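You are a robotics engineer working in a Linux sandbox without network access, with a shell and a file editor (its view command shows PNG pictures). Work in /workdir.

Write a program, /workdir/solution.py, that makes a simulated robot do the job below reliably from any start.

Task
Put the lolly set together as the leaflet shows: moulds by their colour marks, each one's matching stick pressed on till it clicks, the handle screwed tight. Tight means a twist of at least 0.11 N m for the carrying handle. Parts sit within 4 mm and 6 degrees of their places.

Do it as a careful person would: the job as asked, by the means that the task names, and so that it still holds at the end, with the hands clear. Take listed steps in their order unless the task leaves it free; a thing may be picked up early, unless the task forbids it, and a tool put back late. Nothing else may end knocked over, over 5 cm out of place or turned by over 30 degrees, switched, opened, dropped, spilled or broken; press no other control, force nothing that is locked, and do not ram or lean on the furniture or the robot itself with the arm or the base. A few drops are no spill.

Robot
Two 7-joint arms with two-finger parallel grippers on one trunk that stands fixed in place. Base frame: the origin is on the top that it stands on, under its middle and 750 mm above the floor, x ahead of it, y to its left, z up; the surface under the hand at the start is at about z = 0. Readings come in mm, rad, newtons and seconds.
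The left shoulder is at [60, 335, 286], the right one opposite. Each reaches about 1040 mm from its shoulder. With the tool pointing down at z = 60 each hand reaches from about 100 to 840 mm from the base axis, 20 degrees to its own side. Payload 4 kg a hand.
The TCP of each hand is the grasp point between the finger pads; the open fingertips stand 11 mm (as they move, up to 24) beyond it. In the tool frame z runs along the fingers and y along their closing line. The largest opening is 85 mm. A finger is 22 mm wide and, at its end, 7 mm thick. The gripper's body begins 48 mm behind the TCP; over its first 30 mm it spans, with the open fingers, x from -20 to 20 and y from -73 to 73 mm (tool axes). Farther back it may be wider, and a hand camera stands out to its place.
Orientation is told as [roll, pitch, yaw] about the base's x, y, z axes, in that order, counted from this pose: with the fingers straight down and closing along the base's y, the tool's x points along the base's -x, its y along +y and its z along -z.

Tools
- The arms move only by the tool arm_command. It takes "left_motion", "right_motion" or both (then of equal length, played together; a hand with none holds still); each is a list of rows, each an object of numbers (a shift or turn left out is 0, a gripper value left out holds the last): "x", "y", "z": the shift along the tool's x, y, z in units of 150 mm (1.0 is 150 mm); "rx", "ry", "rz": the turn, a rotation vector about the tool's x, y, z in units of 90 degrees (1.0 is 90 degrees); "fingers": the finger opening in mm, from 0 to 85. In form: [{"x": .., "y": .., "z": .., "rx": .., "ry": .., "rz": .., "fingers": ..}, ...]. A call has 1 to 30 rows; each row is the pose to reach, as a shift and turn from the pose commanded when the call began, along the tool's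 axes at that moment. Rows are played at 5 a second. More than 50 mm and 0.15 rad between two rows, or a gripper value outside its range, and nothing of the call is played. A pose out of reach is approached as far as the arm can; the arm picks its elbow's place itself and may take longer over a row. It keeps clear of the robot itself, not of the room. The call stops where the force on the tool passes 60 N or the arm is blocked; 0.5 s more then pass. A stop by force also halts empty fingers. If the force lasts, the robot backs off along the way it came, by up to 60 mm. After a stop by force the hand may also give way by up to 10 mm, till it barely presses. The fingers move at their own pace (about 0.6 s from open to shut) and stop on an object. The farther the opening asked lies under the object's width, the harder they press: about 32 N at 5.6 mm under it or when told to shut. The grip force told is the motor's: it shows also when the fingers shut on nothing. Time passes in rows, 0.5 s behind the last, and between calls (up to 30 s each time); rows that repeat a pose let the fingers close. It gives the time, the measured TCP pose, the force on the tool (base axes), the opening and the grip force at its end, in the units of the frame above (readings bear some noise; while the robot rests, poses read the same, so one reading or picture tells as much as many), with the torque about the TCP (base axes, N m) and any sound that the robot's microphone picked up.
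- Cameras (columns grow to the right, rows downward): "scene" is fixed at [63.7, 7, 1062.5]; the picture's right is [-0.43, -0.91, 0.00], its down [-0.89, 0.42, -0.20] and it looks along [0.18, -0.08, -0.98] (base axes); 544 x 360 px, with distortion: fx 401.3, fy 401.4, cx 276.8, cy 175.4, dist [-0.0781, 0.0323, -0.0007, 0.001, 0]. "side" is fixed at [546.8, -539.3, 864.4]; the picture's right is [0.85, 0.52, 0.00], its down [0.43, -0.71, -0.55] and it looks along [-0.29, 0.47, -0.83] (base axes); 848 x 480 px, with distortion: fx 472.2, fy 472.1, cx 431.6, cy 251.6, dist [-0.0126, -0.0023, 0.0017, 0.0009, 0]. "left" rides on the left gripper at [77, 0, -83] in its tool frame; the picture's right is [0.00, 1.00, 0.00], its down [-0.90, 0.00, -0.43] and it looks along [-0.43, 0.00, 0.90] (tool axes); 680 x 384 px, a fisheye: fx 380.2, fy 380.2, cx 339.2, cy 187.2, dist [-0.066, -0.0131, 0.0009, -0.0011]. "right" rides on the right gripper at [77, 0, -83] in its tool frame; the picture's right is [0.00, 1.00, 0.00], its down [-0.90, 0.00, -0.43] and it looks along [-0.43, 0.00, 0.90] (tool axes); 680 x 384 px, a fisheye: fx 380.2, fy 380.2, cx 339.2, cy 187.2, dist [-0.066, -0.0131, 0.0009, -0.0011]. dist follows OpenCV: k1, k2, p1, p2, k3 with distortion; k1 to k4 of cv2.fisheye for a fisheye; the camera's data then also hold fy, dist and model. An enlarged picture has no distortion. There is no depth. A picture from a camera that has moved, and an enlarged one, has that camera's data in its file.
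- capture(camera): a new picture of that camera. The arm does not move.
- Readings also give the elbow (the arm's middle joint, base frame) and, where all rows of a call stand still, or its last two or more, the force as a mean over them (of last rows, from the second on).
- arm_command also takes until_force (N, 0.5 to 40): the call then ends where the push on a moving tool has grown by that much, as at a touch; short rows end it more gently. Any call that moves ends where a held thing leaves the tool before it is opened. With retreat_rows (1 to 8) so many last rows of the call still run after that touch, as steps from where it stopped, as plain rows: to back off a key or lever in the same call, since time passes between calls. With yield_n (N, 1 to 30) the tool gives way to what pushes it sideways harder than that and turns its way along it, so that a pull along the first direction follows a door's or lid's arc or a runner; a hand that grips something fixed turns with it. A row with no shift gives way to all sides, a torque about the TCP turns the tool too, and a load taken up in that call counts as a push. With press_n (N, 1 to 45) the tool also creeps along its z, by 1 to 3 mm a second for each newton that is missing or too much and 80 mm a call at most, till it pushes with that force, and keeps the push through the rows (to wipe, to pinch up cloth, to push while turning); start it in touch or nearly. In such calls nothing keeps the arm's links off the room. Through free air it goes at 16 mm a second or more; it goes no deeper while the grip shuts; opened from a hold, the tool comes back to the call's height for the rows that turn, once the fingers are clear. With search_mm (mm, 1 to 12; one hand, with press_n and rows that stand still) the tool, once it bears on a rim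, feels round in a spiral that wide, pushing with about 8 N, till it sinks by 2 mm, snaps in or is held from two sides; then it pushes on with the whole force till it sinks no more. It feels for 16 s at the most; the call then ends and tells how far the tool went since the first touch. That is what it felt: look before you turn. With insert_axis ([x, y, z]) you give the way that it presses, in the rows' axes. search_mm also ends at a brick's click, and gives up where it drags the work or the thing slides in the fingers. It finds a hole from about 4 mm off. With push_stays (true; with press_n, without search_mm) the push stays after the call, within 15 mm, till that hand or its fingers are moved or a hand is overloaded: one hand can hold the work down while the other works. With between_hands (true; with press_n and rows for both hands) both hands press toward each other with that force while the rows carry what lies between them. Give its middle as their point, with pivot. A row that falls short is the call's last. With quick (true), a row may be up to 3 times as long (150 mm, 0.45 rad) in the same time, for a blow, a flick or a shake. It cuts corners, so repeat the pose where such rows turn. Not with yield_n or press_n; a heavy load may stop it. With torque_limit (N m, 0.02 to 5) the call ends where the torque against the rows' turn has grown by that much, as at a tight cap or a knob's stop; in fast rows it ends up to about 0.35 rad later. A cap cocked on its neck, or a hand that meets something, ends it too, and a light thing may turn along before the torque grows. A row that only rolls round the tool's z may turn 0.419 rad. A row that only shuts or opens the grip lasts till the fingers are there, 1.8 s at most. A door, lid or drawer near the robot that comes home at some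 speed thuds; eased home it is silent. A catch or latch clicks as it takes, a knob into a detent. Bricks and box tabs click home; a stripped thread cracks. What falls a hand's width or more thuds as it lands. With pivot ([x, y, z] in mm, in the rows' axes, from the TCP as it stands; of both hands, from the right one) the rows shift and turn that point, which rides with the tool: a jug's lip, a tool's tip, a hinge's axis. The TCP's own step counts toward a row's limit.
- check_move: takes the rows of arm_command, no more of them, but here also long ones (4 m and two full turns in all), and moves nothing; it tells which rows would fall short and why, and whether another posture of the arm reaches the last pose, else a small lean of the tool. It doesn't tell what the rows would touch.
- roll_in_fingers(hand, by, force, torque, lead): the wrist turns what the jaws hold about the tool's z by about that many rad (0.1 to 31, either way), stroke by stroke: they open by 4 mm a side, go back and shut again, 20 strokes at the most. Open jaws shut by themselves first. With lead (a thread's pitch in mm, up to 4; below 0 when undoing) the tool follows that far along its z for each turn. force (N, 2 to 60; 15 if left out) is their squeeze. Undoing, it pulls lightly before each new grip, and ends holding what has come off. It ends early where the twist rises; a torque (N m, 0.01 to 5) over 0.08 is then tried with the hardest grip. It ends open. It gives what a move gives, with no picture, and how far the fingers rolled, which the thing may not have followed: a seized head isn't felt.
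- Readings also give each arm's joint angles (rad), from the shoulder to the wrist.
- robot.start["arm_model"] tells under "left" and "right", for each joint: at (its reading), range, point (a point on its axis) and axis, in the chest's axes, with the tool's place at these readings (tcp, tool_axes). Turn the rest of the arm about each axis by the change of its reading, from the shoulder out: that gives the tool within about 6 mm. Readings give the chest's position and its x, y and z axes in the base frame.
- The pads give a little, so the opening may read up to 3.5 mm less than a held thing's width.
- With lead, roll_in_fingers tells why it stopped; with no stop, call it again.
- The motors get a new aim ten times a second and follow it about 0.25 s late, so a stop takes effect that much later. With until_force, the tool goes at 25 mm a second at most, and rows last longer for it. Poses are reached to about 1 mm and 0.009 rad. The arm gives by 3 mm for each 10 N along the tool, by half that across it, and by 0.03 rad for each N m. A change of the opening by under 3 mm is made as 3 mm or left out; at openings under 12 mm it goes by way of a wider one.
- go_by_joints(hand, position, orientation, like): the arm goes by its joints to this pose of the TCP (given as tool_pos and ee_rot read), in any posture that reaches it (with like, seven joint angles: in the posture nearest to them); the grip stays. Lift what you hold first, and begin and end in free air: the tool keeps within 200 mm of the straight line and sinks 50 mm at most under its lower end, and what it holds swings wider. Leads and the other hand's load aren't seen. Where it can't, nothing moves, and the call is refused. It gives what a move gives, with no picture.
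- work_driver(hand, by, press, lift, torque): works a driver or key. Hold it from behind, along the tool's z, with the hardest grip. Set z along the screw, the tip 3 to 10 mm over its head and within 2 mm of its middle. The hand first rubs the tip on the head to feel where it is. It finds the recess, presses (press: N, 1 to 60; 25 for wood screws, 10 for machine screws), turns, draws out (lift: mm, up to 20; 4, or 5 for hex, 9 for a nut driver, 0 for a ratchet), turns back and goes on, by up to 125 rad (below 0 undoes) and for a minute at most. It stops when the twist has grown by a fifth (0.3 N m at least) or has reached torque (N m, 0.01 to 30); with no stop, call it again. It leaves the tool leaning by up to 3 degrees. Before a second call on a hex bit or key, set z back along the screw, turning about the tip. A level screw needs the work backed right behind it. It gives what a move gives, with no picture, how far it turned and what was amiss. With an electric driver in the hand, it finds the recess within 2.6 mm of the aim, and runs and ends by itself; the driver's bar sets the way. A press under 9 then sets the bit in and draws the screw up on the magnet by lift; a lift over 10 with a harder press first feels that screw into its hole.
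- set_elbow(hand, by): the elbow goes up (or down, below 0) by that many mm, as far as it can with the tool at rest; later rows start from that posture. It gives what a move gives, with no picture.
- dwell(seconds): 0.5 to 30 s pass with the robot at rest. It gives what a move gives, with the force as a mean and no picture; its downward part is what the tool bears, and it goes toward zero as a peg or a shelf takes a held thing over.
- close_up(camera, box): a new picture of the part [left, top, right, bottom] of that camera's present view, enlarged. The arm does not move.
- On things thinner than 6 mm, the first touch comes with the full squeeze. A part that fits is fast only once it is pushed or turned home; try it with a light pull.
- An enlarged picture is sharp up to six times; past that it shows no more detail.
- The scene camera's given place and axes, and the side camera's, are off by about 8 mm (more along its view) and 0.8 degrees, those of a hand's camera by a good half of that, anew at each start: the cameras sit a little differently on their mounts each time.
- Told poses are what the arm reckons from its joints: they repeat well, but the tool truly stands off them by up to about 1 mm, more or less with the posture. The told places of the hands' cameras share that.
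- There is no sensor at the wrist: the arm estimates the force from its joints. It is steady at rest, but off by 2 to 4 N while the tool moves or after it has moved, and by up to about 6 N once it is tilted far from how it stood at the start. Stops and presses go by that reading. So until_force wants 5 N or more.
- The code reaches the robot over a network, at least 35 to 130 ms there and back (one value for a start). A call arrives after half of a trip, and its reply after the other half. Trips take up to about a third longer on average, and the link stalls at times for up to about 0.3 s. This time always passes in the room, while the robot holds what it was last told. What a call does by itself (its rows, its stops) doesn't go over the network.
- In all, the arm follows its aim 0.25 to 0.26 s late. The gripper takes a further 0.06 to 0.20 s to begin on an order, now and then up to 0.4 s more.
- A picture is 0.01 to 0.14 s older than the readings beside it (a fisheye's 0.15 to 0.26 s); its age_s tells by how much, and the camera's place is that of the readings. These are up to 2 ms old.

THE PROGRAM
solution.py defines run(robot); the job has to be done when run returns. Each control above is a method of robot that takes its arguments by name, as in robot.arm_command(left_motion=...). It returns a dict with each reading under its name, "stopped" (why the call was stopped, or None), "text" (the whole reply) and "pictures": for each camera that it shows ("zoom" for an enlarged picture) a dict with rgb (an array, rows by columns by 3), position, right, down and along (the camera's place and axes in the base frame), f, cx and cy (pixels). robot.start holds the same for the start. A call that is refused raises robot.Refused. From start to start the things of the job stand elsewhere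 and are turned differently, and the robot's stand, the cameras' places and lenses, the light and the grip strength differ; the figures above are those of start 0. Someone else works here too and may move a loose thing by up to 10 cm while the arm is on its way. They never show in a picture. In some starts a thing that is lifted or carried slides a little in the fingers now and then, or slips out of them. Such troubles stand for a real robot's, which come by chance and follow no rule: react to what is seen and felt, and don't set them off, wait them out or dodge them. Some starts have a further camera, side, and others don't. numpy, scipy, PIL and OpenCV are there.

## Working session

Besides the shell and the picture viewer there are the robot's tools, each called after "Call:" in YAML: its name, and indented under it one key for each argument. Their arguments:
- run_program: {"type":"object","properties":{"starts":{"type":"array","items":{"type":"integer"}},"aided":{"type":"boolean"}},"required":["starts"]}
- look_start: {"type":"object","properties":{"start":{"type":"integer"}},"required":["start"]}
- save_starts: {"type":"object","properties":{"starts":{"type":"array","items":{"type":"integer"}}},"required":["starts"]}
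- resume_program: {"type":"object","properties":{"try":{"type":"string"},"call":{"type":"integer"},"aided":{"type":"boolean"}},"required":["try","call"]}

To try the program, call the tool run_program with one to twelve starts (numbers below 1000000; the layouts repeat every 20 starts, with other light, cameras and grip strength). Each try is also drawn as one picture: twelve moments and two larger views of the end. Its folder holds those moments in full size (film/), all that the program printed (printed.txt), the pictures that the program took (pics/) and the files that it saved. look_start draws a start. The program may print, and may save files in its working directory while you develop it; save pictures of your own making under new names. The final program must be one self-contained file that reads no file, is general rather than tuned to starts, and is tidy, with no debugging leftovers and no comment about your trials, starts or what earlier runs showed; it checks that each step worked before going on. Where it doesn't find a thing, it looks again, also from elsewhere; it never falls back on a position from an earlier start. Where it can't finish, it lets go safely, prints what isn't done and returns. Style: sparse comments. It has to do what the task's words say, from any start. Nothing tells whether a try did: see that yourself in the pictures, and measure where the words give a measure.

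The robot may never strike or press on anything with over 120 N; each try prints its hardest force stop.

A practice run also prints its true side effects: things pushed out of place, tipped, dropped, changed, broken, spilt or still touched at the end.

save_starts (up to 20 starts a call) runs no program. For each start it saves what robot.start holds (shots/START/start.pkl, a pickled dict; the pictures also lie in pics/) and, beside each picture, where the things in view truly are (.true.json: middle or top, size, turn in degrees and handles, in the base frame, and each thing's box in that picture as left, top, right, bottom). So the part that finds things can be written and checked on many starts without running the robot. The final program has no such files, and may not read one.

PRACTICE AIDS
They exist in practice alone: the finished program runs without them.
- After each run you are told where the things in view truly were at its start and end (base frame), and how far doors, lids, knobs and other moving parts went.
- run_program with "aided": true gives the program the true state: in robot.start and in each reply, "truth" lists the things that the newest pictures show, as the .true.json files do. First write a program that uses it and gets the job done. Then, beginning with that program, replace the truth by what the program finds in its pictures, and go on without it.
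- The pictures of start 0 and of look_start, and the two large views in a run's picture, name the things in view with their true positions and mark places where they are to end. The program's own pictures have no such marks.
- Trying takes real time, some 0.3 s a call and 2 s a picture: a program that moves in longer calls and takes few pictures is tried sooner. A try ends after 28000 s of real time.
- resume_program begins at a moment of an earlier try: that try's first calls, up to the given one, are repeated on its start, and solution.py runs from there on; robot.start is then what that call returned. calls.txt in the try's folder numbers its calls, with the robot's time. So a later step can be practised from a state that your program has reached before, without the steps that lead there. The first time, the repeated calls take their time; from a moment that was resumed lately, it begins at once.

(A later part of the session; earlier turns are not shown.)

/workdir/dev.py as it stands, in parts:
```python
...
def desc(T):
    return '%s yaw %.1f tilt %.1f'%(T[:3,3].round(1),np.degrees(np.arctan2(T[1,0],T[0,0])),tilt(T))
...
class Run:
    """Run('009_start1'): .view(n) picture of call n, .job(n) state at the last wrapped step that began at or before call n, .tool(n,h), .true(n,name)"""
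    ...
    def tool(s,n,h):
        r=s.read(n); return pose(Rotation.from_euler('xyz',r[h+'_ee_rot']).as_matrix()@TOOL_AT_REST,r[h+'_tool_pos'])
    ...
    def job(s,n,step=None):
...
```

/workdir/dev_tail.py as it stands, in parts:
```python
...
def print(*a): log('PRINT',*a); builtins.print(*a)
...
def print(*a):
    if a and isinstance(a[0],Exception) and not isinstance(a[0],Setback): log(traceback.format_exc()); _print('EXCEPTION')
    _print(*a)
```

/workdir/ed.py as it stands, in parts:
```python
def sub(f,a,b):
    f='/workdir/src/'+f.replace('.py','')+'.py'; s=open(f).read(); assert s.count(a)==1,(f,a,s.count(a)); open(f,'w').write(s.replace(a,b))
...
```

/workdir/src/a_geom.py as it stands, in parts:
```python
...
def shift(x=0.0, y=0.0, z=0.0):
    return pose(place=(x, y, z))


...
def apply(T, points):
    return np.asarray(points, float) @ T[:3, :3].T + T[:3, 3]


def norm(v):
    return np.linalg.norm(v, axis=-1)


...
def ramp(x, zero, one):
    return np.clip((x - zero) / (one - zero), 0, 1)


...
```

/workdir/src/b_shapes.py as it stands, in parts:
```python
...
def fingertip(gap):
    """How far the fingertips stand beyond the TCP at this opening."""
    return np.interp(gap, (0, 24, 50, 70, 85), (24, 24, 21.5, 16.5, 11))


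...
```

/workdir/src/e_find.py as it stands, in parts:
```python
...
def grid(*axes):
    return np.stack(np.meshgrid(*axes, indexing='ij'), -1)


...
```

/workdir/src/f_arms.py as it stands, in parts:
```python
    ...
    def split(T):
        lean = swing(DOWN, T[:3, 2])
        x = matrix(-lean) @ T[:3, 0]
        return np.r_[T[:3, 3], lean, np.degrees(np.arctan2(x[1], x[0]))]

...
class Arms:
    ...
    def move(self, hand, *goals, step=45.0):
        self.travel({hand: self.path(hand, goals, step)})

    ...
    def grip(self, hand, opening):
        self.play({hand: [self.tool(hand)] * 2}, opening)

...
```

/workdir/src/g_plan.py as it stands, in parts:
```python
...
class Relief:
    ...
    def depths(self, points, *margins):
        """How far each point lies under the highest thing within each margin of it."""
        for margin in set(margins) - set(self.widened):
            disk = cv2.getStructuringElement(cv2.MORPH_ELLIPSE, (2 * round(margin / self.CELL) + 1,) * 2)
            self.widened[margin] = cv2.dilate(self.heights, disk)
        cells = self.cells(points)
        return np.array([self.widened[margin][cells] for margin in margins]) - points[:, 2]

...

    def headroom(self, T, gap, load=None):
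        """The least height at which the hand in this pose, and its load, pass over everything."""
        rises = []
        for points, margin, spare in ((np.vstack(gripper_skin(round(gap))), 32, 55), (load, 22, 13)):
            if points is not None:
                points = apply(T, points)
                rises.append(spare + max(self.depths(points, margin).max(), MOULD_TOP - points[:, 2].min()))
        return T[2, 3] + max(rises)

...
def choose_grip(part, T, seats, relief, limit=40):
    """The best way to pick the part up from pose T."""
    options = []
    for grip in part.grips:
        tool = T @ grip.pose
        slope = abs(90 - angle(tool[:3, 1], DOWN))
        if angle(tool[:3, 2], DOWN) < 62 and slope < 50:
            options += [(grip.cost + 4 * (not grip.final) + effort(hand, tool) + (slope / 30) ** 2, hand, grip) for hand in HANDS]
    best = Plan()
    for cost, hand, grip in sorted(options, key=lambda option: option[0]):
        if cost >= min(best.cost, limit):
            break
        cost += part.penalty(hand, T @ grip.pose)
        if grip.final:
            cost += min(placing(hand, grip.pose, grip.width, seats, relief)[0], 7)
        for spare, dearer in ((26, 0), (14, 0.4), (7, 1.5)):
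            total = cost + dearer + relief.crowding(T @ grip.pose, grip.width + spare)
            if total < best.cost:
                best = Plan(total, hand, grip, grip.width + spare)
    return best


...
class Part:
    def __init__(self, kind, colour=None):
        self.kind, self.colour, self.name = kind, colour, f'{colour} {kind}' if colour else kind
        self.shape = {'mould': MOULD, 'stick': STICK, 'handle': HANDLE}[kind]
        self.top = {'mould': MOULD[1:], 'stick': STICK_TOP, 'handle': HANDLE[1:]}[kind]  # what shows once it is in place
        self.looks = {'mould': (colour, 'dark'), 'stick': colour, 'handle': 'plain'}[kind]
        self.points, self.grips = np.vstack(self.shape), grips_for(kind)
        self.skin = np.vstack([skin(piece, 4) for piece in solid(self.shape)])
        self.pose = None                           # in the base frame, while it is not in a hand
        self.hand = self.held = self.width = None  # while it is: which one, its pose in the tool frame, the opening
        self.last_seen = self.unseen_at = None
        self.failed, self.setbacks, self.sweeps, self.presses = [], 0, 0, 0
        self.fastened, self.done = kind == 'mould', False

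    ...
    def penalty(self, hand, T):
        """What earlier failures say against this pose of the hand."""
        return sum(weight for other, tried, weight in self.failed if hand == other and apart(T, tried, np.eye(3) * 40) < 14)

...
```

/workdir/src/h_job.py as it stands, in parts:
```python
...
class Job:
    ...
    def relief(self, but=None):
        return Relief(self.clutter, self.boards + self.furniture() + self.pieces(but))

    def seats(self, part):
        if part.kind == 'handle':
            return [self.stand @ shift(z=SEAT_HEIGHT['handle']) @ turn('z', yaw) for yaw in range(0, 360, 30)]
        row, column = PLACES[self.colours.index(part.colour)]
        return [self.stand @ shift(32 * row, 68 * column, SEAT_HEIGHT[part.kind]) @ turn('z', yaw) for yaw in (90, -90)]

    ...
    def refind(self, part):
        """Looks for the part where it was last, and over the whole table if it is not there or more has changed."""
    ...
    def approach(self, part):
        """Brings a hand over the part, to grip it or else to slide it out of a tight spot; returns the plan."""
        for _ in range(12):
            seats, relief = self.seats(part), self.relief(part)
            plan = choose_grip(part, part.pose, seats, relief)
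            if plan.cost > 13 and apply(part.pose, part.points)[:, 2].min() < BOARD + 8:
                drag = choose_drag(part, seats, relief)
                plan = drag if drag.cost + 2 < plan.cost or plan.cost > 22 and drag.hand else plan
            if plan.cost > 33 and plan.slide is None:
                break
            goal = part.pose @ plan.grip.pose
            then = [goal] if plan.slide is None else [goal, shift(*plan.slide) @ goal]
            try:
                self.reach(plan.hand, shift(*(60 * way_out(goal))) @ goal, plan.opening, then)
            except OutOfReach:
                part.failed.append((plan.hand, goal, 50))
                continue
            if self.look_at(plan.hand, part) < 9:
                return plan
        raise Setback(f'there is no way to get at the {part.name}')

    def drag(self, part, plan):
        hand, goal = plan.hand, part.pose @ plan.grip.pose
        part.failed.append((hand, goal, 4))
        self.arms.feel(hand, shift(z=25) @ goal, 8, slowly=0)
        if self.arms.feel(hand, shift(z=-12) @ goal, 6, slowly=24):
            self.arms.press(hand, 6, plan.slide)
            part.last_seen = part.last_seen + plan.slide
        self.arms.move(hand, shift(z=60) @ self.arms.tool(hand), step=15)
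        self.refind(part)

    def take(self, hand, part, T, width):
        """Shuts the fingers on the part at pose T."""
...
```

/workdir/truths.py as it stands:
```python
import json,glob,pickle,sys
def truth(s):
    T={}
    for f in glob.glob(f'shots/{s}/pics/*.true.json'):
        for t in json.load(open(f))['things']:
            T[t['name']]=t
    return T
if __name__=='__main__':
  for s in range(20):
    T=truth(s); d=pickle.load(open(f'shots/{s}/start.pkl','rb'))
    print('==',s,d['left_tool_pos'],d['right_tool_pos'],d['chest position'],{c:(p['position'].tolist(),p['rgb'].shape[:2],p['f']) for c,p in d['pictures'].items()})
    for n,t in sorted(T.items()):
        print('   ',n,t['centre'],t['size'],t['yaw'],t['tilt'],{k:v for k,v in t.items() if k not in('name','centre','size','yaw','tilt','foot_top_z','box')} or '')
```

```bash
cd /workdir; ./lg 023_start31 'DROP yellow stick' 130 | cut -c1-170 | head -100
```

```text
DROP yellow stick [ 224.6 -355.2 210.7]
#314 t575 right=2 [224.6, -355.2, 210.7] F[1, 0, 0] g0/28 
PRINT test drop of yellow stick
#315 t576 right=2 [224.6, -355.2, 210.7] F[1, 0, 0] g8/0 
#317 t579 right=6 [244, -445.8, 308.7] F[-1, -1, -2] g85.3/0 
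#320 t582 right=14 [216.4, -354, 303.6] F[-2, -2, 0] g85.3/0 
#323 t586 right=14 [268.1, -274.3, 309] F[-1, -1, 0] g85.3/0 
 track_stand True q0.77 [273.9 -71.5 0. ] yaw -10.1 tilt 0 TRUE [274, -71, 35] yaw -100 tilt 0 
 find_in_seat None q0.77 None TRUE [113, -371, 18] yaw -14 tilt 105 
 search yellow stick q0.97 [ 110.6 -372.7 18. ] yaw -13.9 tilt 105.2 
#326 t592 right=16 [324, -113.4, 310] F[-1, 0, 1] g85.3/0 
#329 t597 right=17 [268.6, -77.7, 358.9] F[-2, -1, -1] g85.3/0 
#332 t601 right=17 [224.2, -29.8, 310.2] F[-1, 0, 1] g85.3/0 
 track_stand True q0.94 [274.5 -71.5 0. ] yaw -10.3 tilt 0 TRUE [274, -71, 35] yaw -100 tilt 0 
 find_in_seat [ 294. -144.7 7.3] yaw 79.6 tilt 0.2 q0.98 [ 293.8 -144.1 50.5] yaw 79.7 tilt 0 TRUE [294, -144, 51] yaw 80 tilt 0 
 find_in_seat [305.8 -78.1 7.4] yaw 79.6 tilt 0.2 q0.98 [305.9 -77.2 50.5] yaw 79.7 tilt 0 TRUE [306, -78, 51] yaw 80 tilt 0 
 find_in_seat [318.6 -9.9 7.7] yaw 80 tilt 0.1 q0.97 [318.1 -10.3 50.5] yaw 79.7 tilt 0 TRUE [318, -10, 51] yaw -100 tilt 0 
 find_in_seat [ 231.3 -133.6 7.3] yaw 80.1 tilt 0.3 q0.96 [ 230.9 -132.7 50.5] yaw 79.7 tilt 0 TRUE [231, -133, 51] yaw 80 tilt 0 
 find_in_seat [243.7 -66.3 7.3] yaw 79.9 tilt 0.2 q0.99 [243. -65.8 50.5] yaw 79.7 tilt 0 TRUE [243, -66, 51] yaw 80 tilt 0 
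 find_in_seat [254. 1.7 7.6] yaw 79.1 tilt 0.2 q0.90 [255.1 1.1 50.5] yaw 79.7 tilt 0 TRUE [254, 2, 51] yaw 79 tilt 0 
 inspect q0.90 [274.5 -71.5 0. ] yaw -10.3 tilt 0 TRUE [274, -71, 35] yaw -100 tilt 0 
== yellow stick
 grip 18.8 right w22+26 lean35 z34 final0
 dragplan 9.8 right [ -0. -60. 0.] [ 103.5 -406.5 39.9] yaw -90 tilt 145 cpu4
#334 CHECK right hand would fall short: row 14, 15, 16, 17, 18, 19, 20, 21, 22, 23 (row 14: the arm would meet the robot's body; short by 23 mm and 0.244 rad; another pos
#336 t611 right=16 [379.8, -148.6, 274.4] F[0, -1, -1] g8.8/0 
#337 t615 right=16 [380.3, -320.7, 224.2] F[-1, -1, 0] g8.8/0 
#338 t619 right=16 [103.6, -407, 197.9] F[1, 1, 0] g8.8/0 
#339 t624 right=10 until=10 [103.6, -406.6, 100.2] F[0, -1, 0] g8.8/0 
 look_at 3.9 q0.98 [ 113. -370.2 18. ] yaw -13.4 tilt 104.7 TRUE [113, -371, 18] yaw -14 tilt 105 
#341 t626 right=4 until=8 [106.3, -404, 64.6] F[-1, -1, 0] g8.8/0 
#342 t628 right=14 until=6 [107, -403.9, 47.2] F[0, -1, 0] g8.8/0 STOP 6: touch 
#343 t632 right=13 press=6 inser=[0.5720475257855375, -0.030341233625292452, 0.8196590985188537] [106.8, -463.8, 27.6] F[0, -1, 0] g8.8/0 
#344 t633 right=5 [106.7, -464, 87.8] F[-1, -1, 0] g8.8/0 
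#346 t637 right=13 [52.4, -507, 309.4] F[-1, -1, 0] g84.8/0 
#349 t642 right=19 [379.9, -559.1, 328.5] F[1, 1, 1] g84.8/0 
#350 t646 hand=right posit=[380, -560, 330] orien=[0, 0, 3.141592653589793] like=[-0.62, 0.2, 0, 1.56, 0, 1.38, 0.62] [380.3, -560.2, 330] F[-1, -1, 0] g84.8/0 
#352 t649 right=13 [106.7, -430.5, 304.3] F[1, 0, 0] g84.8/0 
#355 t653 right=14 [201.4, -421.1, 309.1] F[-2, 0, 1] g84.8/0 
 track_stand False q0.27 [274.5 -71.5 0. ] yaw -10.3 tilt 0 TRUE [274, -71, 35] yaw -100 tilt 0 
 find_in_seat None q0.27 None TRUE [113, -371, 18] yaw -14 tilt 105 
 search yellow stick q0.27 [ 112.3 -370.2 18.4] yaw -14.5 tilt 105.5 
 drag q0.99 [ 112.3 -370.2 18.4] yaw -14.5 tilt 105.5 TRUE [113, -371, 18] yaw -14 tilt 105 cpu2
 grip 27.9 right w22+26 lean36 z34 final0
 dragplan 10 right [ -0. -90. 0.] [ 105.3 -404. 40. ] yaw 180 tilt 145 cpu4
#357 CHECK right hand would fall short: row 18 (row 18: the arm would meet the robot's body; short by 35 mm and 0 rad; another posture of the arm reaches the last pose)
#358 CHECK right hand would fall short: row 24 (row 24: the arm would meet the robot's body; short by 35 mm and 0 rad; another posture of the arm reaches the last pose)
 grip 27.9 right w22+26 lean36 z34 final0
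 dragplan 10.1 right [ -0. -90. 0.] [ 103.9 -411.6 39.7] yaw -112.4 tilt 130 cpu4
#359 CHECK right hand would fall short: row 11, 12, 13, 14, 15 (row 11: the arm would meet the robot's body; short by 13 mm and 0.192 rad; another posture of the arm reac
#360 CHECK right hand would fall short: row 18, 19, 20, 21 (row 18: the arm would meet the robot's body; short by 69 mm and 0 rad; another posture of the arm reaches the 
 grip 27.9 right w22+26 lean36 z34 final0
 dragplan 10.2 right [ -0. -90. 0.] [ 109.3 -408. 40.9] yaw -48.1 tilt 130 cpu4
#362 t673 right=18 [87.3, -415.9, 200.8] F[0, -1, 0] g7.1/0 
#363 t678 right=10 until=10 [88.2, -416.6, 96.6] F[0, -1, 2] g7.1/0 
 look_at 2.3 q0.94 [ 113.3 -370.7 18.3] yaw -13.4 tilt 105.1 TRUE [113, -371, 18] yaw -14 tilt 105 
#365 t681 right=5 until=8 [112.5, -408.8, 66.3] F[0, -1, 1] g7.1/0 
#366 t684 right=14 until=6 [112.7, -408.6, 41.7] F[0, -1, 1] g7.1/0 STOP 8: touch 
#367 t688 right=17 press=6 inser=[0.6961352386273568, 0.33151619712537544, 0.6367831189539831] [112.6, -497.4, 25.6] F[0, 3, 6] g6.7/0 
#368 t689 right=5 [112.9, -498.2, 83.9] F[0, 1, 0] g7.1/0 
#370 t694 right=21 [46.4, -530.7, 308.5] F[0, 0, 1] g85.3/0 
#373 t698 right=14 [107.8, -459.7, 303.3] F[-3, 0, 0] g85.3/0 
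#376 t702 right=14 [203.3, -460.9, 309.5] F[-2, 0, 0] g85.3/0 
 track_stand False q0.00 [274.5 -71.5 0. ] yaw -10.3 tilt 0 TRUE [274, -71, 35] yaw -100 tilt 0 
 find_in_seat None q0.00 None TRUE [113, -371, 18] yaw -13 tilt 105 
 search yellow stick q0.33 [ 112.1 -369.7 18.1] yaw -13.4 tilt 105 
 drag q1.00 [ 112.1 -369.7 18.1] yaw -13.4 tilt 105 TRUE [113, -371, 18] yaw -13 tilt 105 cpu2
 grip 20.2 right w22+26 lean35 z34 final0
 dragplan 10.1 right [ -0. -90. 0.] [ 109.4 -407.6 40.9] yaw -159.6 tilt 130 cpu4
#378 CHECK right hand would fall short: row 17 (row 17: the arm would meet the robot's body; short by 16 mm and 0 rad; another posture of the arm reaches the last pose)
#379 CHECK right hand would fall short: row 22 (row 22: the arm would meet the robot's body; short by 16 mm and 0 rad; another posture of the arm reaches the last pose)
#381 t711 right=9 [380.9, -559.9, 330.2] F[0, 0, 0] g85.3/0 
#382 t715 hand=right posit=[380, -560, 330] orien=[0, 0, 3.141592653589793] like=[-0.62, 0.2, 0, 1.56, 0, 1.38, 0.62] [379.9, -560, 329.8] F[-1, -2, 1] g85.3/0 
#383 CHECK right hand would fall short: row 16 (row 16: the arm would meet the robot's body; short by 16 mm and 0 rad; another posture of the arm reaches the last pose)
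#384 CHECK right hand would fall short: row 20 (row 20: the arm would meet the robot's body; short by 16 mm and 0 rad; another posture of the arm reaches the last pose)
 grip 20.2 right w22+26 lean35 z34 final0
 dragplan 10.1 right [ -0. -90. 0.] [ 105.3 -410.2 37.9] yaw 180 tilt 130 cpu4
#385 CHECK right hand would fall short: row 18 (row 18: the arm would meet the robot's body; short by 10 mm and 0 rad; another posture of the arm reaches the last pose)
#386 CHECK right hand would fall short: row 23 (row 23: the arm would meet the robot's body; short by 10 mm and 0 rad; another posture of the arm reaches the last pose)
 grip 20.2 right w22+26 lean35 z34 final0
 dragplan 10.2 right [ -0. -90. 0.] [ 104. -411.3 39.7] yaw 144.8 tilt 130 cpu4
#388 t729 right=18 [233.2, -506, 263.1] F[0, -2, 1] g8/0 
#389 t734 right=18 [86.7, -452.9, 195.9] F[0, -2, -1] g8/0 
#390 t739 right=11 until=10 [87.6, -452.2, 80.3] F[0, -1, -1] g8/0 
 look_at 2.9 q0.84 [ 114.5 -369.9 18. ] yaw -13.9 tilt 104.9 TRUE [113, -371, 18] yaw -13 tilt 105 
#392 t742 right=5 until=8 [106.3, -411.6, 65] F[0, -1, -1] g8/0 
#393 t745 right=14 until=6 [105.5, -412.3, 38] F[0, -1, 1] g8/0 STOP 11: touch 
#394 t749 right=17 press=6 inser=[0.19082252441973235, -0.734226809073023, 0.6515349238625103] [106.2, -501.3, 19.7] F[-1, 0, 2] g8.8/0 
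#395 t751 right=6 [105.7, -501.5, 79.3] F[0, 0, -2] g8/0 
#397 t756 right=21 [46.5, -530.6, 308.6] F[-1, -1, 0] g85.3/0 
#400 t760 right=14 [109.6, -457.6, 303.8] F[-2, 1, 1] g85.3/0 
#403 t764 right=14 [204.6, -460.6, 308.6] F[-1, 0, 0] g85.3/0 
 track_stand False q0.00 [274.5 -71.5 0. ] yaw -10.3 tilt 0 TRUE [274, -71, 35] yaw -100 tilt 0 
 find_in_seat None q0.00 None TRUE [112, -370, 18] yaw -13 tilt 105 
 search yellow stick q0.32 [ 112.2 -368.4 18.2] yaw -13.3 tilt 105.3 
 drag q0.99 [ 112.2 -368.4 18.2] yaw -13.3 tilt 105.3 TRUE [112, -370, 18] yaw -13 tilt 105 cpu2
 grip 23.8 right w22+26 lean35 z34 final0
 dragplan 10.2 right [ -0. -90. 0.] [ 104.3 -410. 39.7] yaw -35.2 tilt 130 cpu4
#406 t774 right=13 [87.4, -451, 195.2] F[0, -1, -1] g7.1/0 
#407 t779 right=11 until=10 [87.9, -450.7, 80.4] F[-1, -1, -1] g7.1/0 
```

```bash
cd /workdir; cp -r src bak/src_ctx5; cat ed.py; python - <<'E'
from ed import *
sub('g_plan','''    def headroom(self, T, gap, load=None):''','''    def between_fingers(self, T, width):
        """How far something stands up between the fingertips, where they would shut on it."""
        middle = grid((-10, -5, 0, 5, 10), (0,), fingertip(width) - np.arange(1, 30, 4.0)).reshape(-1, 3)
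        return self.depths(apply(T, middle), 1.5).max()

    def headroom(self, T, gap, load=None):''')
sub('g_plan','''        cost += part.penalty(hand, T @ grip.pose)
        if grip.final:''','''        cost += part.penalty(hand, T @ grip.pose) + 20 * ramp(relief.between_fingers(T @ grip.pose, grip.width), 0, 4)
        if grip.final:''')
sub('g_plan','''        self.failed, self.setbacks, self.sweeps, self.presses = [], 0, 0, 0
''','''        self.failed = []
        self.setbacks = self.sweeps = self.presses = self.idle_drags = 0
''')
sub('h_job','''                plan = drag if drag.cost + 2 < plan.cost or plan.cost > 22 and drag.hand else plan
''','''                if drag.hand and min(drag.cost + 2, 22) + min(5 * part.idle_drags, 11) < plan.cost:
                    plan = drag
''')
sub('h_job','''        hand, goal = plan.hand, part.pose @ plan.grip.pose
        part.failed.append((hand, goal, 4))
''','''        hand, goal, before = plan.hand, part.pose @ plan.grip.pose, part.last_seen
        part.failed.append((hand, goal, 4))
''')
sub('h_job','''        self.arms.move(hand, shift(z=60) @ self.arms.tool(hand), step=15)
        self.refind(part)
''','''        self.arms.move(hand, shift(z=60) @ self.arms.tool(hand), step=15)
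        self.refind(part)
        part.idle_drags = part.idle_drags + 1 if norm(part.last_seen - before) < 8 else 0
''')
E
cat src/a_geom.py; cat dev.py
```

```text
def sub(f,a,b):
    f='/workdir/src/'+f.replace('.py','')+'.py'; s=open(f).read(); assert s.count(a)==1,(f,a,s.count(a)); open(f,'w').write(s.replace(a,b))
def between(f,a,b,new):
    f='/workdir/src/'+f.replace('.py','')+'.py'; s=open(f).read(); i=s.index(a); j=s.index(b,i) if b else len(s); open(f,'w').write(s[:i]+new+s[j:])
"""Puts the lolly set together: moulds into the stand, sticks onto them, then the carrying handle."""
from collections import namedtuple
from copy import copy
from functools import cache
from itertools import combinations, product

import cv2
import numpy as np
from scipy import ndimage
from scipy.optimize import least_squares
from scipy.spatial import ConvexHull, QhullError, cKDTree
from scipy.spatial.transform import Rotation

HANDS = ('left', 'right')
SIDE = {'left': 1, 'right': -1}
OTHER = {'left': 'right', 'right': 'left'}
KINDS = ('mould', 'stick', 'handle')
COLOURS = ('yellow', 'orange', 'red', 'purple', 'blue', 'green')  # in the leaflet's order


class Setback(Exception):
    """A step did not work out and has to be planned anew."""


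class OutOfReach(Setback):
    """The arm cannot get there."""


# ---------------------------------------------------------------- poses (4 x 4, mm, degrees)

def pose(rotation=np.eye(3), place=(0, 0, 0)):
    T = np.eye(4)
    T[:3, :3], T[:3, 3] = rotation, place
    return T


def shift(x=0.0, y=0.0, z=0.0):
    return pose(place=(x, y, z))


def matrix(rotvec):
    return cv2.Rodrigues(np.asarray(rotvec, float))[0]


def turn(axis, degrees):
    return pose(matrix(np.eye(3)['xyz'.index(axis)] * np.radians(degrees)))


def rotvec(T):
    return Rotation.from_matrix(T[:3, :3]).as_rotvec()


def inverse(T):
    return pose(T[:3, :3].T, -T[:3, :3].T @ T[:3, 3])


def apply(T, points):
    return np.asarray(points, float) @ T[:3, :3].T + T[:3, 3]


def norm(v):
    return np.linalg.norm(v, axis=-1)


def angle(a, b):
    return np.degrees(np.arccos(np.clip(np.dot(a, b) / (norm(a) * norm(b)), -1, 1)))


def wrap(degrees):
    return (degrees + 180) % 360 - 180


def ramp(x, zero, one):
    return np.clip((x - zero) / (one - zero), 0, 1)


def swing(a, b):
    """Rotation vector of the shortest turn from direction a to direction b."""
    axis = np.cross(a, b)
    return axis / max(norm(axis), 1e-9) * np.arctan2(norm(axis), np.dot(a, b))


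def tilt(T):
    return angle(T[:3, 2], (0, 0, 1))


def nudged(T, step, about):
    """T shifted by step[:3] and turned by step[3:] about a point, all in base axes."""
    R = matrix(step[3:])
    return pose(R, about + step[:3] - R @ about) @ T


def nearer_hand(point):
    return 'left' if point[1] > 0 else 'right'


def apart(A, B, points):
    return norm(apply(A, points) - apply(B, points)).max()


import glob,pickle,time,sys
for _f in sorted(glob.glob('/workdir/src/*.py')): exec(compile(open(_f).read(),_f,'exec'))
from PIL import Image
from truths import truth
np.set_printoptions(suppress=True,precision=2,linewidth=200)
def loadv(f,mounts):
    p=pickle.load(open(f,'rb')); v=View(p,mounts[p['hand']],p['read'][p['hand']+'_finger_gap']); v.name=f.split('/')[-1][:-4]; v.hand=p['hand']; v.p={k:x for k,x in p.items() if k!='rgb'}; return v
def desc(T):
    return '%s yaw %.1f tilt %.1f'%(T[:3,3].round(1),np.degrees(np.arctan2(T[1,0],T[0,0])),tilt(T))
def draw(view,items,crop=None,size=None,pad=25):
    im=np.clip(view.rgb,0,255).astype('u1').copy(); o=np.zeros(2); k=1
    if crop is not None:
        uv=view.project(crop); c=(uv.min(0)+uv.max(0))/2; r=np.ptp(uv,axis=0).max()/2+pad; o=c-r; k=(size or 400)/(2*r)
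        im=cv2.warpAffine(im,np.array([[k,0,-k*o[0]],[0,k,-k*o[1]]]),(size or 400,)*2,flags=cv2.INTER_CUBIC)
    for shape,T in items:
        for u in outline(shape,T,view,spacing=6/k)[1]: cv2.circle(im,tuple(np.round((u-o)*k*16).astype(int)),14,(0,255,255),-1,cv2.LINE_AA,4)
    return im
def save(ims,cols,f='/workdir/pics/m.png'):
    ims=list(ims)
    while len(ims)%cols: ims.append(ims[0]*0)
    Image.fromarray(np.vstack([np.hstack(ims[i:i+cols]) for i in range(0,len(ims),cols)])).save(f)
def setup(s,run='005'):
    m={h:np.eye(4) for h in HANDS}; D=f'/workdir/runs/{run}_start{s}/'
    sv=[loadv(f,m) for f in sorted(glob.glob(D+'s[lr]?.pkl'))]
    T,c=max((spot_stand(v) for v in sv[:3]),key=lambda r:len(r[1])); c=[c[k] for k in range(6)]
    S={h:calibrate([v for v in sv if v.hand==h],T,c) for h in HANDS}
    return m,S,c,sv,D
import json,os
def _all(f):
    f=open(f,'rb'); L=[]
    try:
        while 1: L.append(pickle.load(f))
    except Exception: return L
class Run:
    """Run('009_start1'): .view(n) picture of call n, .job(n) state at the last wrapped step that began at or before call n, .tool(n,h), .true(n,name)"""
    def __init__(s,name):
        s.d=f'/workdir/runs/{name}/'; s.L=_all(s.d+'rec.pkl'); s.S=_all(s.d+'state.pkl'); s.mounts=s.S[-1][3] if s.S else {h:np.eye(4) for h in HANDS}
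        s.pic=dict(zip([k for k in range(1,len(s.L)) if s.L[k][0]=='close_up' and not isinstance(s.L[k][2],str)],sorted(glob.glob(s.d+'pics/*zoom.png'),key=lambda f:int(f.split('/')[-1].split('_')[0]))))
    def read(s,n):
        n=min(n,len(s.L)-1)
        while n and (isinstance(s.L[n][2],str) or 'left_tool_pos' not in s.L[n][2]): n-=1
        return s.L[n][2] if n else s.L[0]
    def tool(s,n,h):
        r=s.read(n); return pose(Rotation.from_euler('xyz',r[h+'_ee_rot']).as_matrix()@TOOL_AT_REST,r[h+'_tool_pos'])
    def view(s,n):
        h=s.L[n][1]['camera']; v=View({**s.L[n][2]['pictures']['zoom'],'rgb':np.array(Image.open(s.pic[n]).convert('RGB'))},s.mounts[h],s.read(n)[h+'_finger_gap']); v.hand=h; v.n=n; return v
    def true(s,n,name): return [(t['name'],t['centre'],t['yaw'],t['tilt']) for t in s.L[n][2].get('truth') or [] if all(w in t['name'] for w in name.split())]
    def job(s,n,step=None):
        class Rb: start=s.L[0]
        j=Job(Rb); j.arms.readings=s.read(n); j.arms.mounts=s.mounts
        for e in s.S:
            if e[0]>n: break
            if e[7] is not None: j.clutter=e[7]
            if step and e[1]!=step: continue
            j.stand,j.colours,j.racks=e[4:7]
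            for p,d in zip(j.parts,e[8]): vars(p).update(d)
            j.part=next((p for p in j.parts if p.name==e[2]),None)
        j.by={p.name:p for p in j.parts}; return j
```

```bash
cd /workdir; cat > t22.py <<'E'
from dev import *
from multiprocessing import Pool
def f(name):
    R=Run(name); out=[]; n=0
    for e in R.S:
        if e[1]!='pick': continue
        j=R.job(e[0],'pick'); p=j.part
        if p.pose is None: continue
        rel=j.relief(p); s=j.seats(p)
        a=choose_grip(p,p.pose,s,rel); rel.between_fingers=lambda *a:-9
        b=choose_grip(p,p.pose,s,rel); n+=1
        if abs(a.cost-b.cost)>0.01: out.append('%s %d %s new %.1f old %.1f %s'%(name,e[0],p.name,a.cost,b.cost,desc(p.pose)))
    return n,out
names=[d.split('/')[-1] for d in sorted(glob.glob('runs/019*')+glob.glob('runs/020*')+glob.glob('runs/023*'))]
with Pool(4) as P:
    for n,o in P.imap(f,names): print(n,*o,sep='\n' if o else '',end='\n' if o else ' ')
E
nproc; timeout 550 python t22.py 2>&1 | head -50
```

```text
2
20 22
019_start12 305 yellow stick new 44.0 old 43.4 [ 248.4 -340.6   31.8] yaw 104.7 tilt 113.2
16 17 13
020_start20 150 blue mould new 3.8 old 3.4 [ 299.7 -237.5    6. ] yaw -179.0 tilt 43.7
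13 13 14
020_start23 191 purple mould new 4.7 old 4.5 [320.2 405.3  20.3] yaw -70.9 tilt 89.0
14 13 13 13 15 13 28 18 34
023_start34 493 red stick new 16.7 old 16.5 [248.3 366.3  23.2] yaw 107.1 tilt 105.6
023_start34 735 blue stick new 42.8 old 40.7 [ 501.9 -142.4   50.4] yaw 3.0 tilt 90.3
023_start34 759 blue stick new 60.9 old 40.9 [517.9 -35.   62.4] yaw -157.8 tilt 90.7
023_start34 781 blue stick new 60.3 old 40.3 [517.4 -38.2  53.2] yaw -43.5 tilt 86.6
023_start34 803 blue stick new 60.9 old 40.9 [516.5 -32.6  66.7] yaw 0.6 tilt 90.2
023_start34 986 blue stick new 61.1 old 41.1 [516.3 -30.5  65.8] yaw -8.2 tilt 91.5
023_start34 1060 blue stick new 49.9 old 41.1 [516.3 -32.6  69.1] yaw -6.5 tilt 91.2
023_start34 1082 blue stick new 61.1 old 41.1 [516.2 -31.1  64.4] yaw -7.3 tilt 91.5
023_start34 1104 blue stick new 61.1 old 41.1 [515.9 -35.   59.6] yaw -7.7 tilt 91.5
023_start34 1126 blue stick new 61.0 old 41.0 [516.5 -33.   66.8] yaw -2.9 tilt 90.7
25
023_start35 294 red mould new 8.0 old 7.9 [ 260.1 -127.4   10.5] yaw -100.9 tilt 89.0
31
023_start36 341 orange stick new 24.8 old 4.8 [316.7 -75.7 110. ] yaw 94.6 tilt 76.0
023_start36 547 yellow stick new 62.2 old 42.2 [ 524.7 -221.9   58.9] yaw -62.4 tilt 109.1
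023_start36 632 yellow stick new 62.2 old 42.2 [ 523.7 -221.4   55. ] yaw -59.8 tilt 109.8
023_start36 1058 yellow stick new 62.3 old 42.3 [ 523.8 -221.8   56.2] yaw -58.5 tilt 109.8
023_start36 1199 yellow stick new 62.2 old 42.2 [ 524.2 -220.9   53.9] yaw -60.0 tilt 109.9
023_start36 1252 yellow stick new 62.2 old 42.2 [ 525.2 -221.8   57.2] yaw -60.7 tilt 109.2
023_start36 1305 yellow stick new 61.5 old 41.5 [ 525.7 -122.6   59.4] yaw -167.0 tilt 93.2
17 
```

```bash
cd /workdir; cat src/e_find.py
```

```text
# ---------------------------------------------------------------- finding the parts

WORK_AREA = (-20, 680), (-790, 790)


def grid(*axes):
    return np.stack(np.meshgrid(*axes, indexing='ij'), -1)


def stray(shape, colour, T, views):
    """How much the colour goes on outside the shape, and how much other colours show inside it."""
    weights = np.random.default_rng(0).dirichlet(np.full(len(shape[0]), 0.1), 60)
    outside, inside = [np.zeros(1)], np.full(len(COLOURS), 1.0)
    for view in views:
        _, uv, normals, _ = outline(solid(shape), T, view)
        if len(uv):
            beside = (uv + normals * (2 + 2 * view.scale(T[:3, 3])))[None]
            outside.append((sample(view.colour(colour), beside) * (sample(view.rgb, beside).max(2) > 45))[0])
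            inside += [sample(view.colour(name), view.project(apply(T, weights @ shape[0]))[None]).sum() for name in COLOURS]
    return 2 * np.concatenate(outside).mean() / 255 + max(0, 0.75 - inside[COLOURS.index(colour)] / inside.sum())


def rim_colour(colour, T, views):
    """1 if a mould's rim shows its colour, 0 if there is nothing of it."""
    rim = apply(T, ring(20.5, 11.2, 85, 4.25))
    seen = [sample(cv2.dilate(view.colour(colour), None), view.project(rim)[None])[0][view.shows(rim)] for view in views]
    return ramp(np.concatenate([[0], *seen]).mean(), 50, 130)


def nearest_views(views, point, count=4):
    seeing = [view for view in views if view.shows(point)[0]]
    return sorted(seeing, key=lambda view: norm(view.place[:3, 3] - point))[:count]


def evidence(view, colour, known):
    """Per pixel, how much speaks for a loose part of this colour; known things of the colour say nothing."""
    blank = 1 - view.clear
    for piece in known:
        fill(blank, view.project(piece))
    blank = cv2.dilate(blank, np.ones((5, 5), np.uint8))
    others = np.max([view.colour(name) for name in COLOURS if name != colour], axis=0) / 255
    own = view.colour(colour) / 255
    return ((own - 0.4 * (1 - others * (1 - own))) * (1 - blank)).astype(np.float32)


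def coloured_spots(views, maps):
    """Middles of the lumps of space that have the colour in nearly all views."""
    cells = grid(np.arange(*WORK_AREA[0], 7.0), np.arange(*WORK_AREA[1], 7.0), np.arange(6.0, 160, 9))
    votes = np.array([sample(m, view.project(cells).reshape(len(cells), -1, 2)) for view, m in zip(views, maps)])
    pro, contra = (votes > 0.15).sum(0), (votes < -0.15).sum(0)
    labels, count = ndimage.label(((pro >= 2) & (pro >= 1.5 * contra)).reshape(cells.shape[:3]), np.ones((3, 3, 3)))
    lumps = [cells[labels == k + 1] for k in range(count)]
    return [lump.mean(0) for lump in sorted(lumps, key=len, reverse=True)[:6] if len(lump) >= 10]


def match(shape, attitudes, spot, views, maps, keep=3):
    """The poses near spot whose silhouettes cover the most evidence."""
    middle = (np.vstack(shape).min(0) + np.vstack(shape).max(0)) / 2
    places = spot + grid(*[np.arange(-28, 29, 3.5)] * 2, np.arange(-35, 36, 5.0)).reshape(-1, 3)
    crops = []
    for view, m in zip(views, maps):
        zoom, centre = 0.45 / view.scale(spot), view.project(spot)
        crop = sample(m, centre + (grid(*[np.arange(-50, 51)] * 2)[..., ::-1]) / zoom)
        crops.append((view, zoom, centre, crop, (view.project(places)[None] - centre) * zoom + 50))
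    found = []
    for attitude in attitudes:
        T = attitude @ shift(*-middle)
        total = np.where(places[:, 2] + apply(T, np.vstack(shape))[:, 2].min() < -6, -1e6, 0.0)
        for view, zoom, centre, crop, where in crops:
            mask = np.zeros((65, 65), np.float32)
            for piece in shape:
                fill(mask, (view.project(apply(T, piece) + spot) - centre) * zoom * 0.96 + 32)
            total += sample(cv2.filter2D(crop, -1, mask, borderType=cv2.BORDER_CONSTANT), where)[0]
        found.append((total.max(), shift(*places[total.argmax()]) @ T))
    return [T for _, T in sorted(found, key=lambda f: -f[0])[:keep]]


def find_coloured(kind, colour, views, known):
    """The pose of a loose mould or stick, standing, leaning or lying; None if it is not in the views."""
    maps = {view: evidence(view, colour, known) for view in views}
    spots = coloured_spots(views, list(maps.values()))
    standing = [turn('z', yaw) for yaw in range(0, 180, 12)]
    fallen = [turn('z', heading) @ turn('x', lean) @ turn('z', roll)
              for heading in range(0, 360, 15) for lean in (22, 45, 70, 90, 110) for roll in (0, 90)]
    whole, top, looks = (MOULD, MOULD, (colour, 'dark')) if kind == 'mould' else (STICK, STICK_TOP, colour)
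    best = 0.4, None
    for shape, attitudes, keep, trust in ((top, standing, 2, ERECT), (whole, fallen, 6, LOOSE)):
        for spot in spots:
            near = nearest_views(views, spot)
            guesses = match(shape, attitudes, spot, near, [maps[view] for view in near], keep)
            near = [view.without(known) for view in near]
            for T in guesses:
                T = fit(shape, looks, T, near, trust=trust)[0]
                T, share = fit(shape, looks, T, near, reach=3, trust=trust)
                best = max(best, (share - stray(shape, colour, T, near), T), key=lambda b: b[0])
        if best[0] > 0.55:
            break
    return best[1]


def handle_guesses(view, level, count=4):
    """Scores, places and headings where a picture, laid flat at that level, shows a plain shaft with a knob."""
    cell, half = 1.5, 210
    origin = view.on_level(np.array([view.rgb.shape[1::-1]]) * (0.5, 0.42), level)[0]
    steps = np.arange(-half, half + 1) * cell
    uv = view.project(origin + grid(steps, steps, [0.0])[:, :, 0].transpose(1, 0, 2))
    rgb = sample(cv2.GaussianBlur(view.rgb, (0, 0), 0.4 * cell * view.scale(origin)), uv)
    plain = sample(view.clear, uv) * ramp(np.ptp(rgb, axis=2) / (rgb.max(2) + 1), 0.3, 0.18) * ramp(rgb.max(2), 35, 60)
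    layers = np.dstack([np.log(rgb[..., 2] + 25), plain]).astype(np.float32)

    def mean(image, length, width, x=0.0, y=0.0):
        blurred = cv2.blur(image, (int(length / cell) | 1, int(width / cell) | 1))
        return np.roll(blurred, (-round(x / cell), -round(y / cell)), (1, 0))

    found = []
    for heading in range(0, 180, 3):
        M = cv2.getRotationMatrix2D((half, half), heading, 1)
        light, grey = cv2.split(cv2.warpAffine(layers, M, layers.shape[:2]))
        gy, gx = map(abs, np.gradient(light))
        along = cv2.dilate(gy / (gy + 2 * gx + 0.015), np.ones((2, 1), np.uint8))
        across = cv2.dilate(gx / (gx + 2 * gy + 0.015), np.ones((1, 3), np.uint8))
        shaft = np.sqrt(abs(mean(along, 88, 1, y=-6) * mean(along, 88, 1, y=6))) * mean(grey * ramp(gx, 0.06, 0.02), 88, 5)
        for way in (1, -1):
            knob = (mean(along, 15, 3, 58 * way, 15) + mean(along, 15, 3, 58 * way, -15) + mean(across, 1, 24, 68 * way)
                    + mean(across, 1, 7, 47 * way, 11) / 2 + mean(across, 1, 7, 47 * way, -11) / 2) / 4
            beyond = (mean(along, 24, 1, -74 * way, 6) + mean(along, 24, 1, -74 * way, -6)) / 2
            score = shaft * knob * mean(grey, 12, 22, 58 * way) * (1 - 0.7 * beyond)
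            _, value, _, at = cv2.minMaxLoc(score)
            place = origin[:2] + (cv2.invertAffineTransform(M) @ (*at, 1) - half) * cell
            found.append((value, np.r_[place, level], heading + 90 - 90 * way, view))
    guesses = []
    for guess in sorted(found, key=lambda f: -f[0]):
        if len(guesses) < count and all(norm(guess[1] - g[1]) > 15 or abs(wrap(guess[2] - g[2])) > 15 for g in guesses):
            guesses.append(guess)
    return guesses


def plainness(T, views):
    """Share of the handle's middle line that looks evenly white or grey."""
    line, shares = apply(T, [(0, 0, z) for z in np.r_[14:98:3, 110:121:3]]), []
    for view in views:
        rgb = sample(view.rgb, view.project(line)[None])[0][view.shows(line)]
        if len(rgb) > 3:
            even = abs(np.gradient(np.log(rgb[:, 2] + 25))) < 0.07
            shares.append(np.mean(even & (np.ptp(rgb, axis=1) < 0.25 * rgb.max(1)) & (rgb.max(1) > 45)))
    return np.mean(shares) if shares else 0.0


def lying_handles(guesses):
    for _, (x, y, _), heading, _ in guesses[:10]:
        for height, rise in ((11, 6), (16, 0), (16, 10), (21, 6)):
            yield shift(x, y, height) @ turn('z', heading) @ turn('y', 90 - rise) @ shift(z=-57.5)


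def raised_handles(guesses):
    """Poses at any height and slope, from pairs of guesses whose lines of sight to the knob meet."""
    sights, found = [], []
    for score, place, heading, view in guesses:
        eye, way = view.place[:3, 3], turn('z', heading)[:3, 0]
        ray = place + 58 * way - eye
        sights.append((score, eye, ray / norm(ray), np.cross(ray, way) / norm(ray)))
    for (score, eye, ray, normal), (score2, eye2, ray2, normal2) in combinations(sights, 2):
        if ray @ ray2 > 0.98 or norm(eye - eye2) < 60:
            continue
        far, far2, miss = np.linalg.solve(np.c_[ray, -ray2, np.cross(ray, ray2) / norm(np.cross(ray, ray2))], eye2 - eye)
        knob, axis = (eye + far * ray + eye2 + far2 * ray2) / 2, np.cross(normal, normal2)
        ahead = np.cross(normal, ray) + np.cross(normal2, ray2)
        axis = axis * np.sign(axis @ ahead) + 0.02 * ahead * (1, 1, 0)
        if abs(miss) < 10 and 0 < knob[2] < 200:
            found.append((score * score2, pose(matrix(swing((0, 0, 1), axis)), knob) @ shift(z=-115)))
    return [T for _, T in sorted(found, key=lambda f: -f[0])[:50]]


def unhidden(views, pieces, point):
    """The views, with those pieces blanked out that are nearer than the point."""
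    return [view.without([piece for piece in pieces if view.scale(piece.mean(0)) > view.scale(point)]) for view in views]


def find_handle(views, furniture, pieces):
    best, guesses = (0.62, None), []
    for levels, poses in (((15,), lying_handles), ((70, 125), raised_handles)):
        guesses += [guess for view in views for level in levels for guess in handle_guesses(view, level)]
        for T in poses(sorted(guesses, key=lambda guess: -guess[0])):
            middle = apply(T, (0, 0, 70))
            near = unhidden(nearest_views(views, middle, 5), pieces, middle)
            if len(near) < 2:
                continue
            T = fit(HANDLE, 'plain', T, near, reach=4)[0]
            T, share = fit(HANDLE, 'plain', T, near, reach=2)
            share *= plainness(T, near)
            ends = apply(T, [(0, 0, 5), (0, 0, 60), (0, 0, 115)])
            if share > best[0] and ends[:, 2].min() > -6 and np.median(distance(furniture, ends)) > 0:
                best = share, T
        if best[0] > 0.72:
            break
    return best[1]


# ---------------------------------------------------------------- everything else on the table

def edge_points(view, others):
    """Points in space on the edges of one picture, by matching small patches in the others."""
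    light, *images = [np.log(each.rgb + 25) for each in (view, *others)]
    rise = norm(np.dstack(np.gradient(light, axis=(0, 1)))) * cv2.erode(view.clear, np.ones((9, 9), np.uint8), borderValue=0)
    size = min(rise.shape) // 4
    blocks = rise[:4 * size, :4 * size].reshape(size, 4, size, 4).swapaxes(1, 2).reshape(size, size, 16)
    row, column = np.nonzero(blocks.max(2) > 0.06)
    within = blocks.argmax(2)[row, column]
    uv = np.c_[4 * column + within % 4, 4 * row + within // 4].astype(float)
    if not len(uv):
        return np.zeros((0, 3))
    patch = grid([-3, -1, 1, 3], [-3, -1, 1, 3]).reshape(-1, 2).astype(np.float32)
    centring = np.kron(np.eye(len(patch)) - 1 / len(patch), np.eye(3)).astype(np.float32)

    def signature(image, centres):
        values = sample(image, centres.astype(np.float32)[:, None] + patch).reshape(len(uv), -1) @ centring
        return values / (np.sqrt(np.einsum('ij,ij->i', values, values))[:, None] + 0.03)

    own, eye = signature(light, uv), view.place[2, 3]
    levels = eye - 1 / np.linspace(1 / (eye + 12), 1 / (eye - 270), 130)
    likeness = np.zeros((len(levels), len(uv)))
    for k, z in enumerate(levels):
        points = view.on_level(uv, z)
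        each = [np.einsum('ij,ij->i', own, signature(image, other.project(points))) for other, image in zip(others, images)]
        likeness[k] = np.sort(each, axis=0)[-3:].mean(0)
    best = likeness.argmax(0)
    rival = np.where(abs(levels[:, None] - levels[best]) > 14, likeness, 0).max(0)
    sure = (likeness.max(0) > 0.7) & (likeness.max(0) > rival + 0.08)
    return view.on_level(uv[sure], levels[best[sure]])


def find_clutter(views, known):
    """Points on whatever else rises from the table: edges that several views agree on."""
    clouds = []
    for view in views:
        others = sorted(views, key=lambda other: apart(other.place, view.place, [(0, 0, -600), (0, 0, 600)]))
        clouds.append(edge_points(view.without([grown(piece, 2) for piece in known]), others[1:5]))
    points = np.vstack(clouds)
    support = sum(cKDTree(cloud).query(points, distance_upper_bound=7)[0] < 7 for cloud in clouds if len(cloud))
    points = points[(support >= 3) & (points[:, 2] > BOARD + 10) & (distance(known, points) > 7)]
    return points[cKDTree(points).query_ball_point(points, 9, return_length=True) >= 10] - (0, 0, 2)


def find_boards(views):
    """The wooden boards that the parts were laid out on."""
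    cells = grid(np.arange(*WORK_AREA[0], 2.0), np.arange(*WORK_AREA[1], 2.0), [BOARD])[:, :, 0]
    wood, bare = np.zeros((2, *cells.shape[:2]))
    for view in views:
        uv = view.project(cells)
        hue, sat, _ = cv2.split(cv2.cvtColor(sample(view.rgb, uv) / 255, cv2.COLOR_RGB2HSV))
        wood += sample(view.clear, uv) * ((abs(hue - 34) < 6) & (sat > 0.24) & (sat < 0.62))
        bare += sample(view.clear, uv) * (sat < 0.16)
    labels, count = ndimage.label(ndimage.binary_opening(wood > np.maximum(2 * bare, 1), np.ones((9, 9))))
    lumps = [cells[labels == k + 1] for k in range(count)]
    return [lump[ConvexHull(lump[:, :2]).vertices] for lump in lumps if len(lump) > 3000]
```

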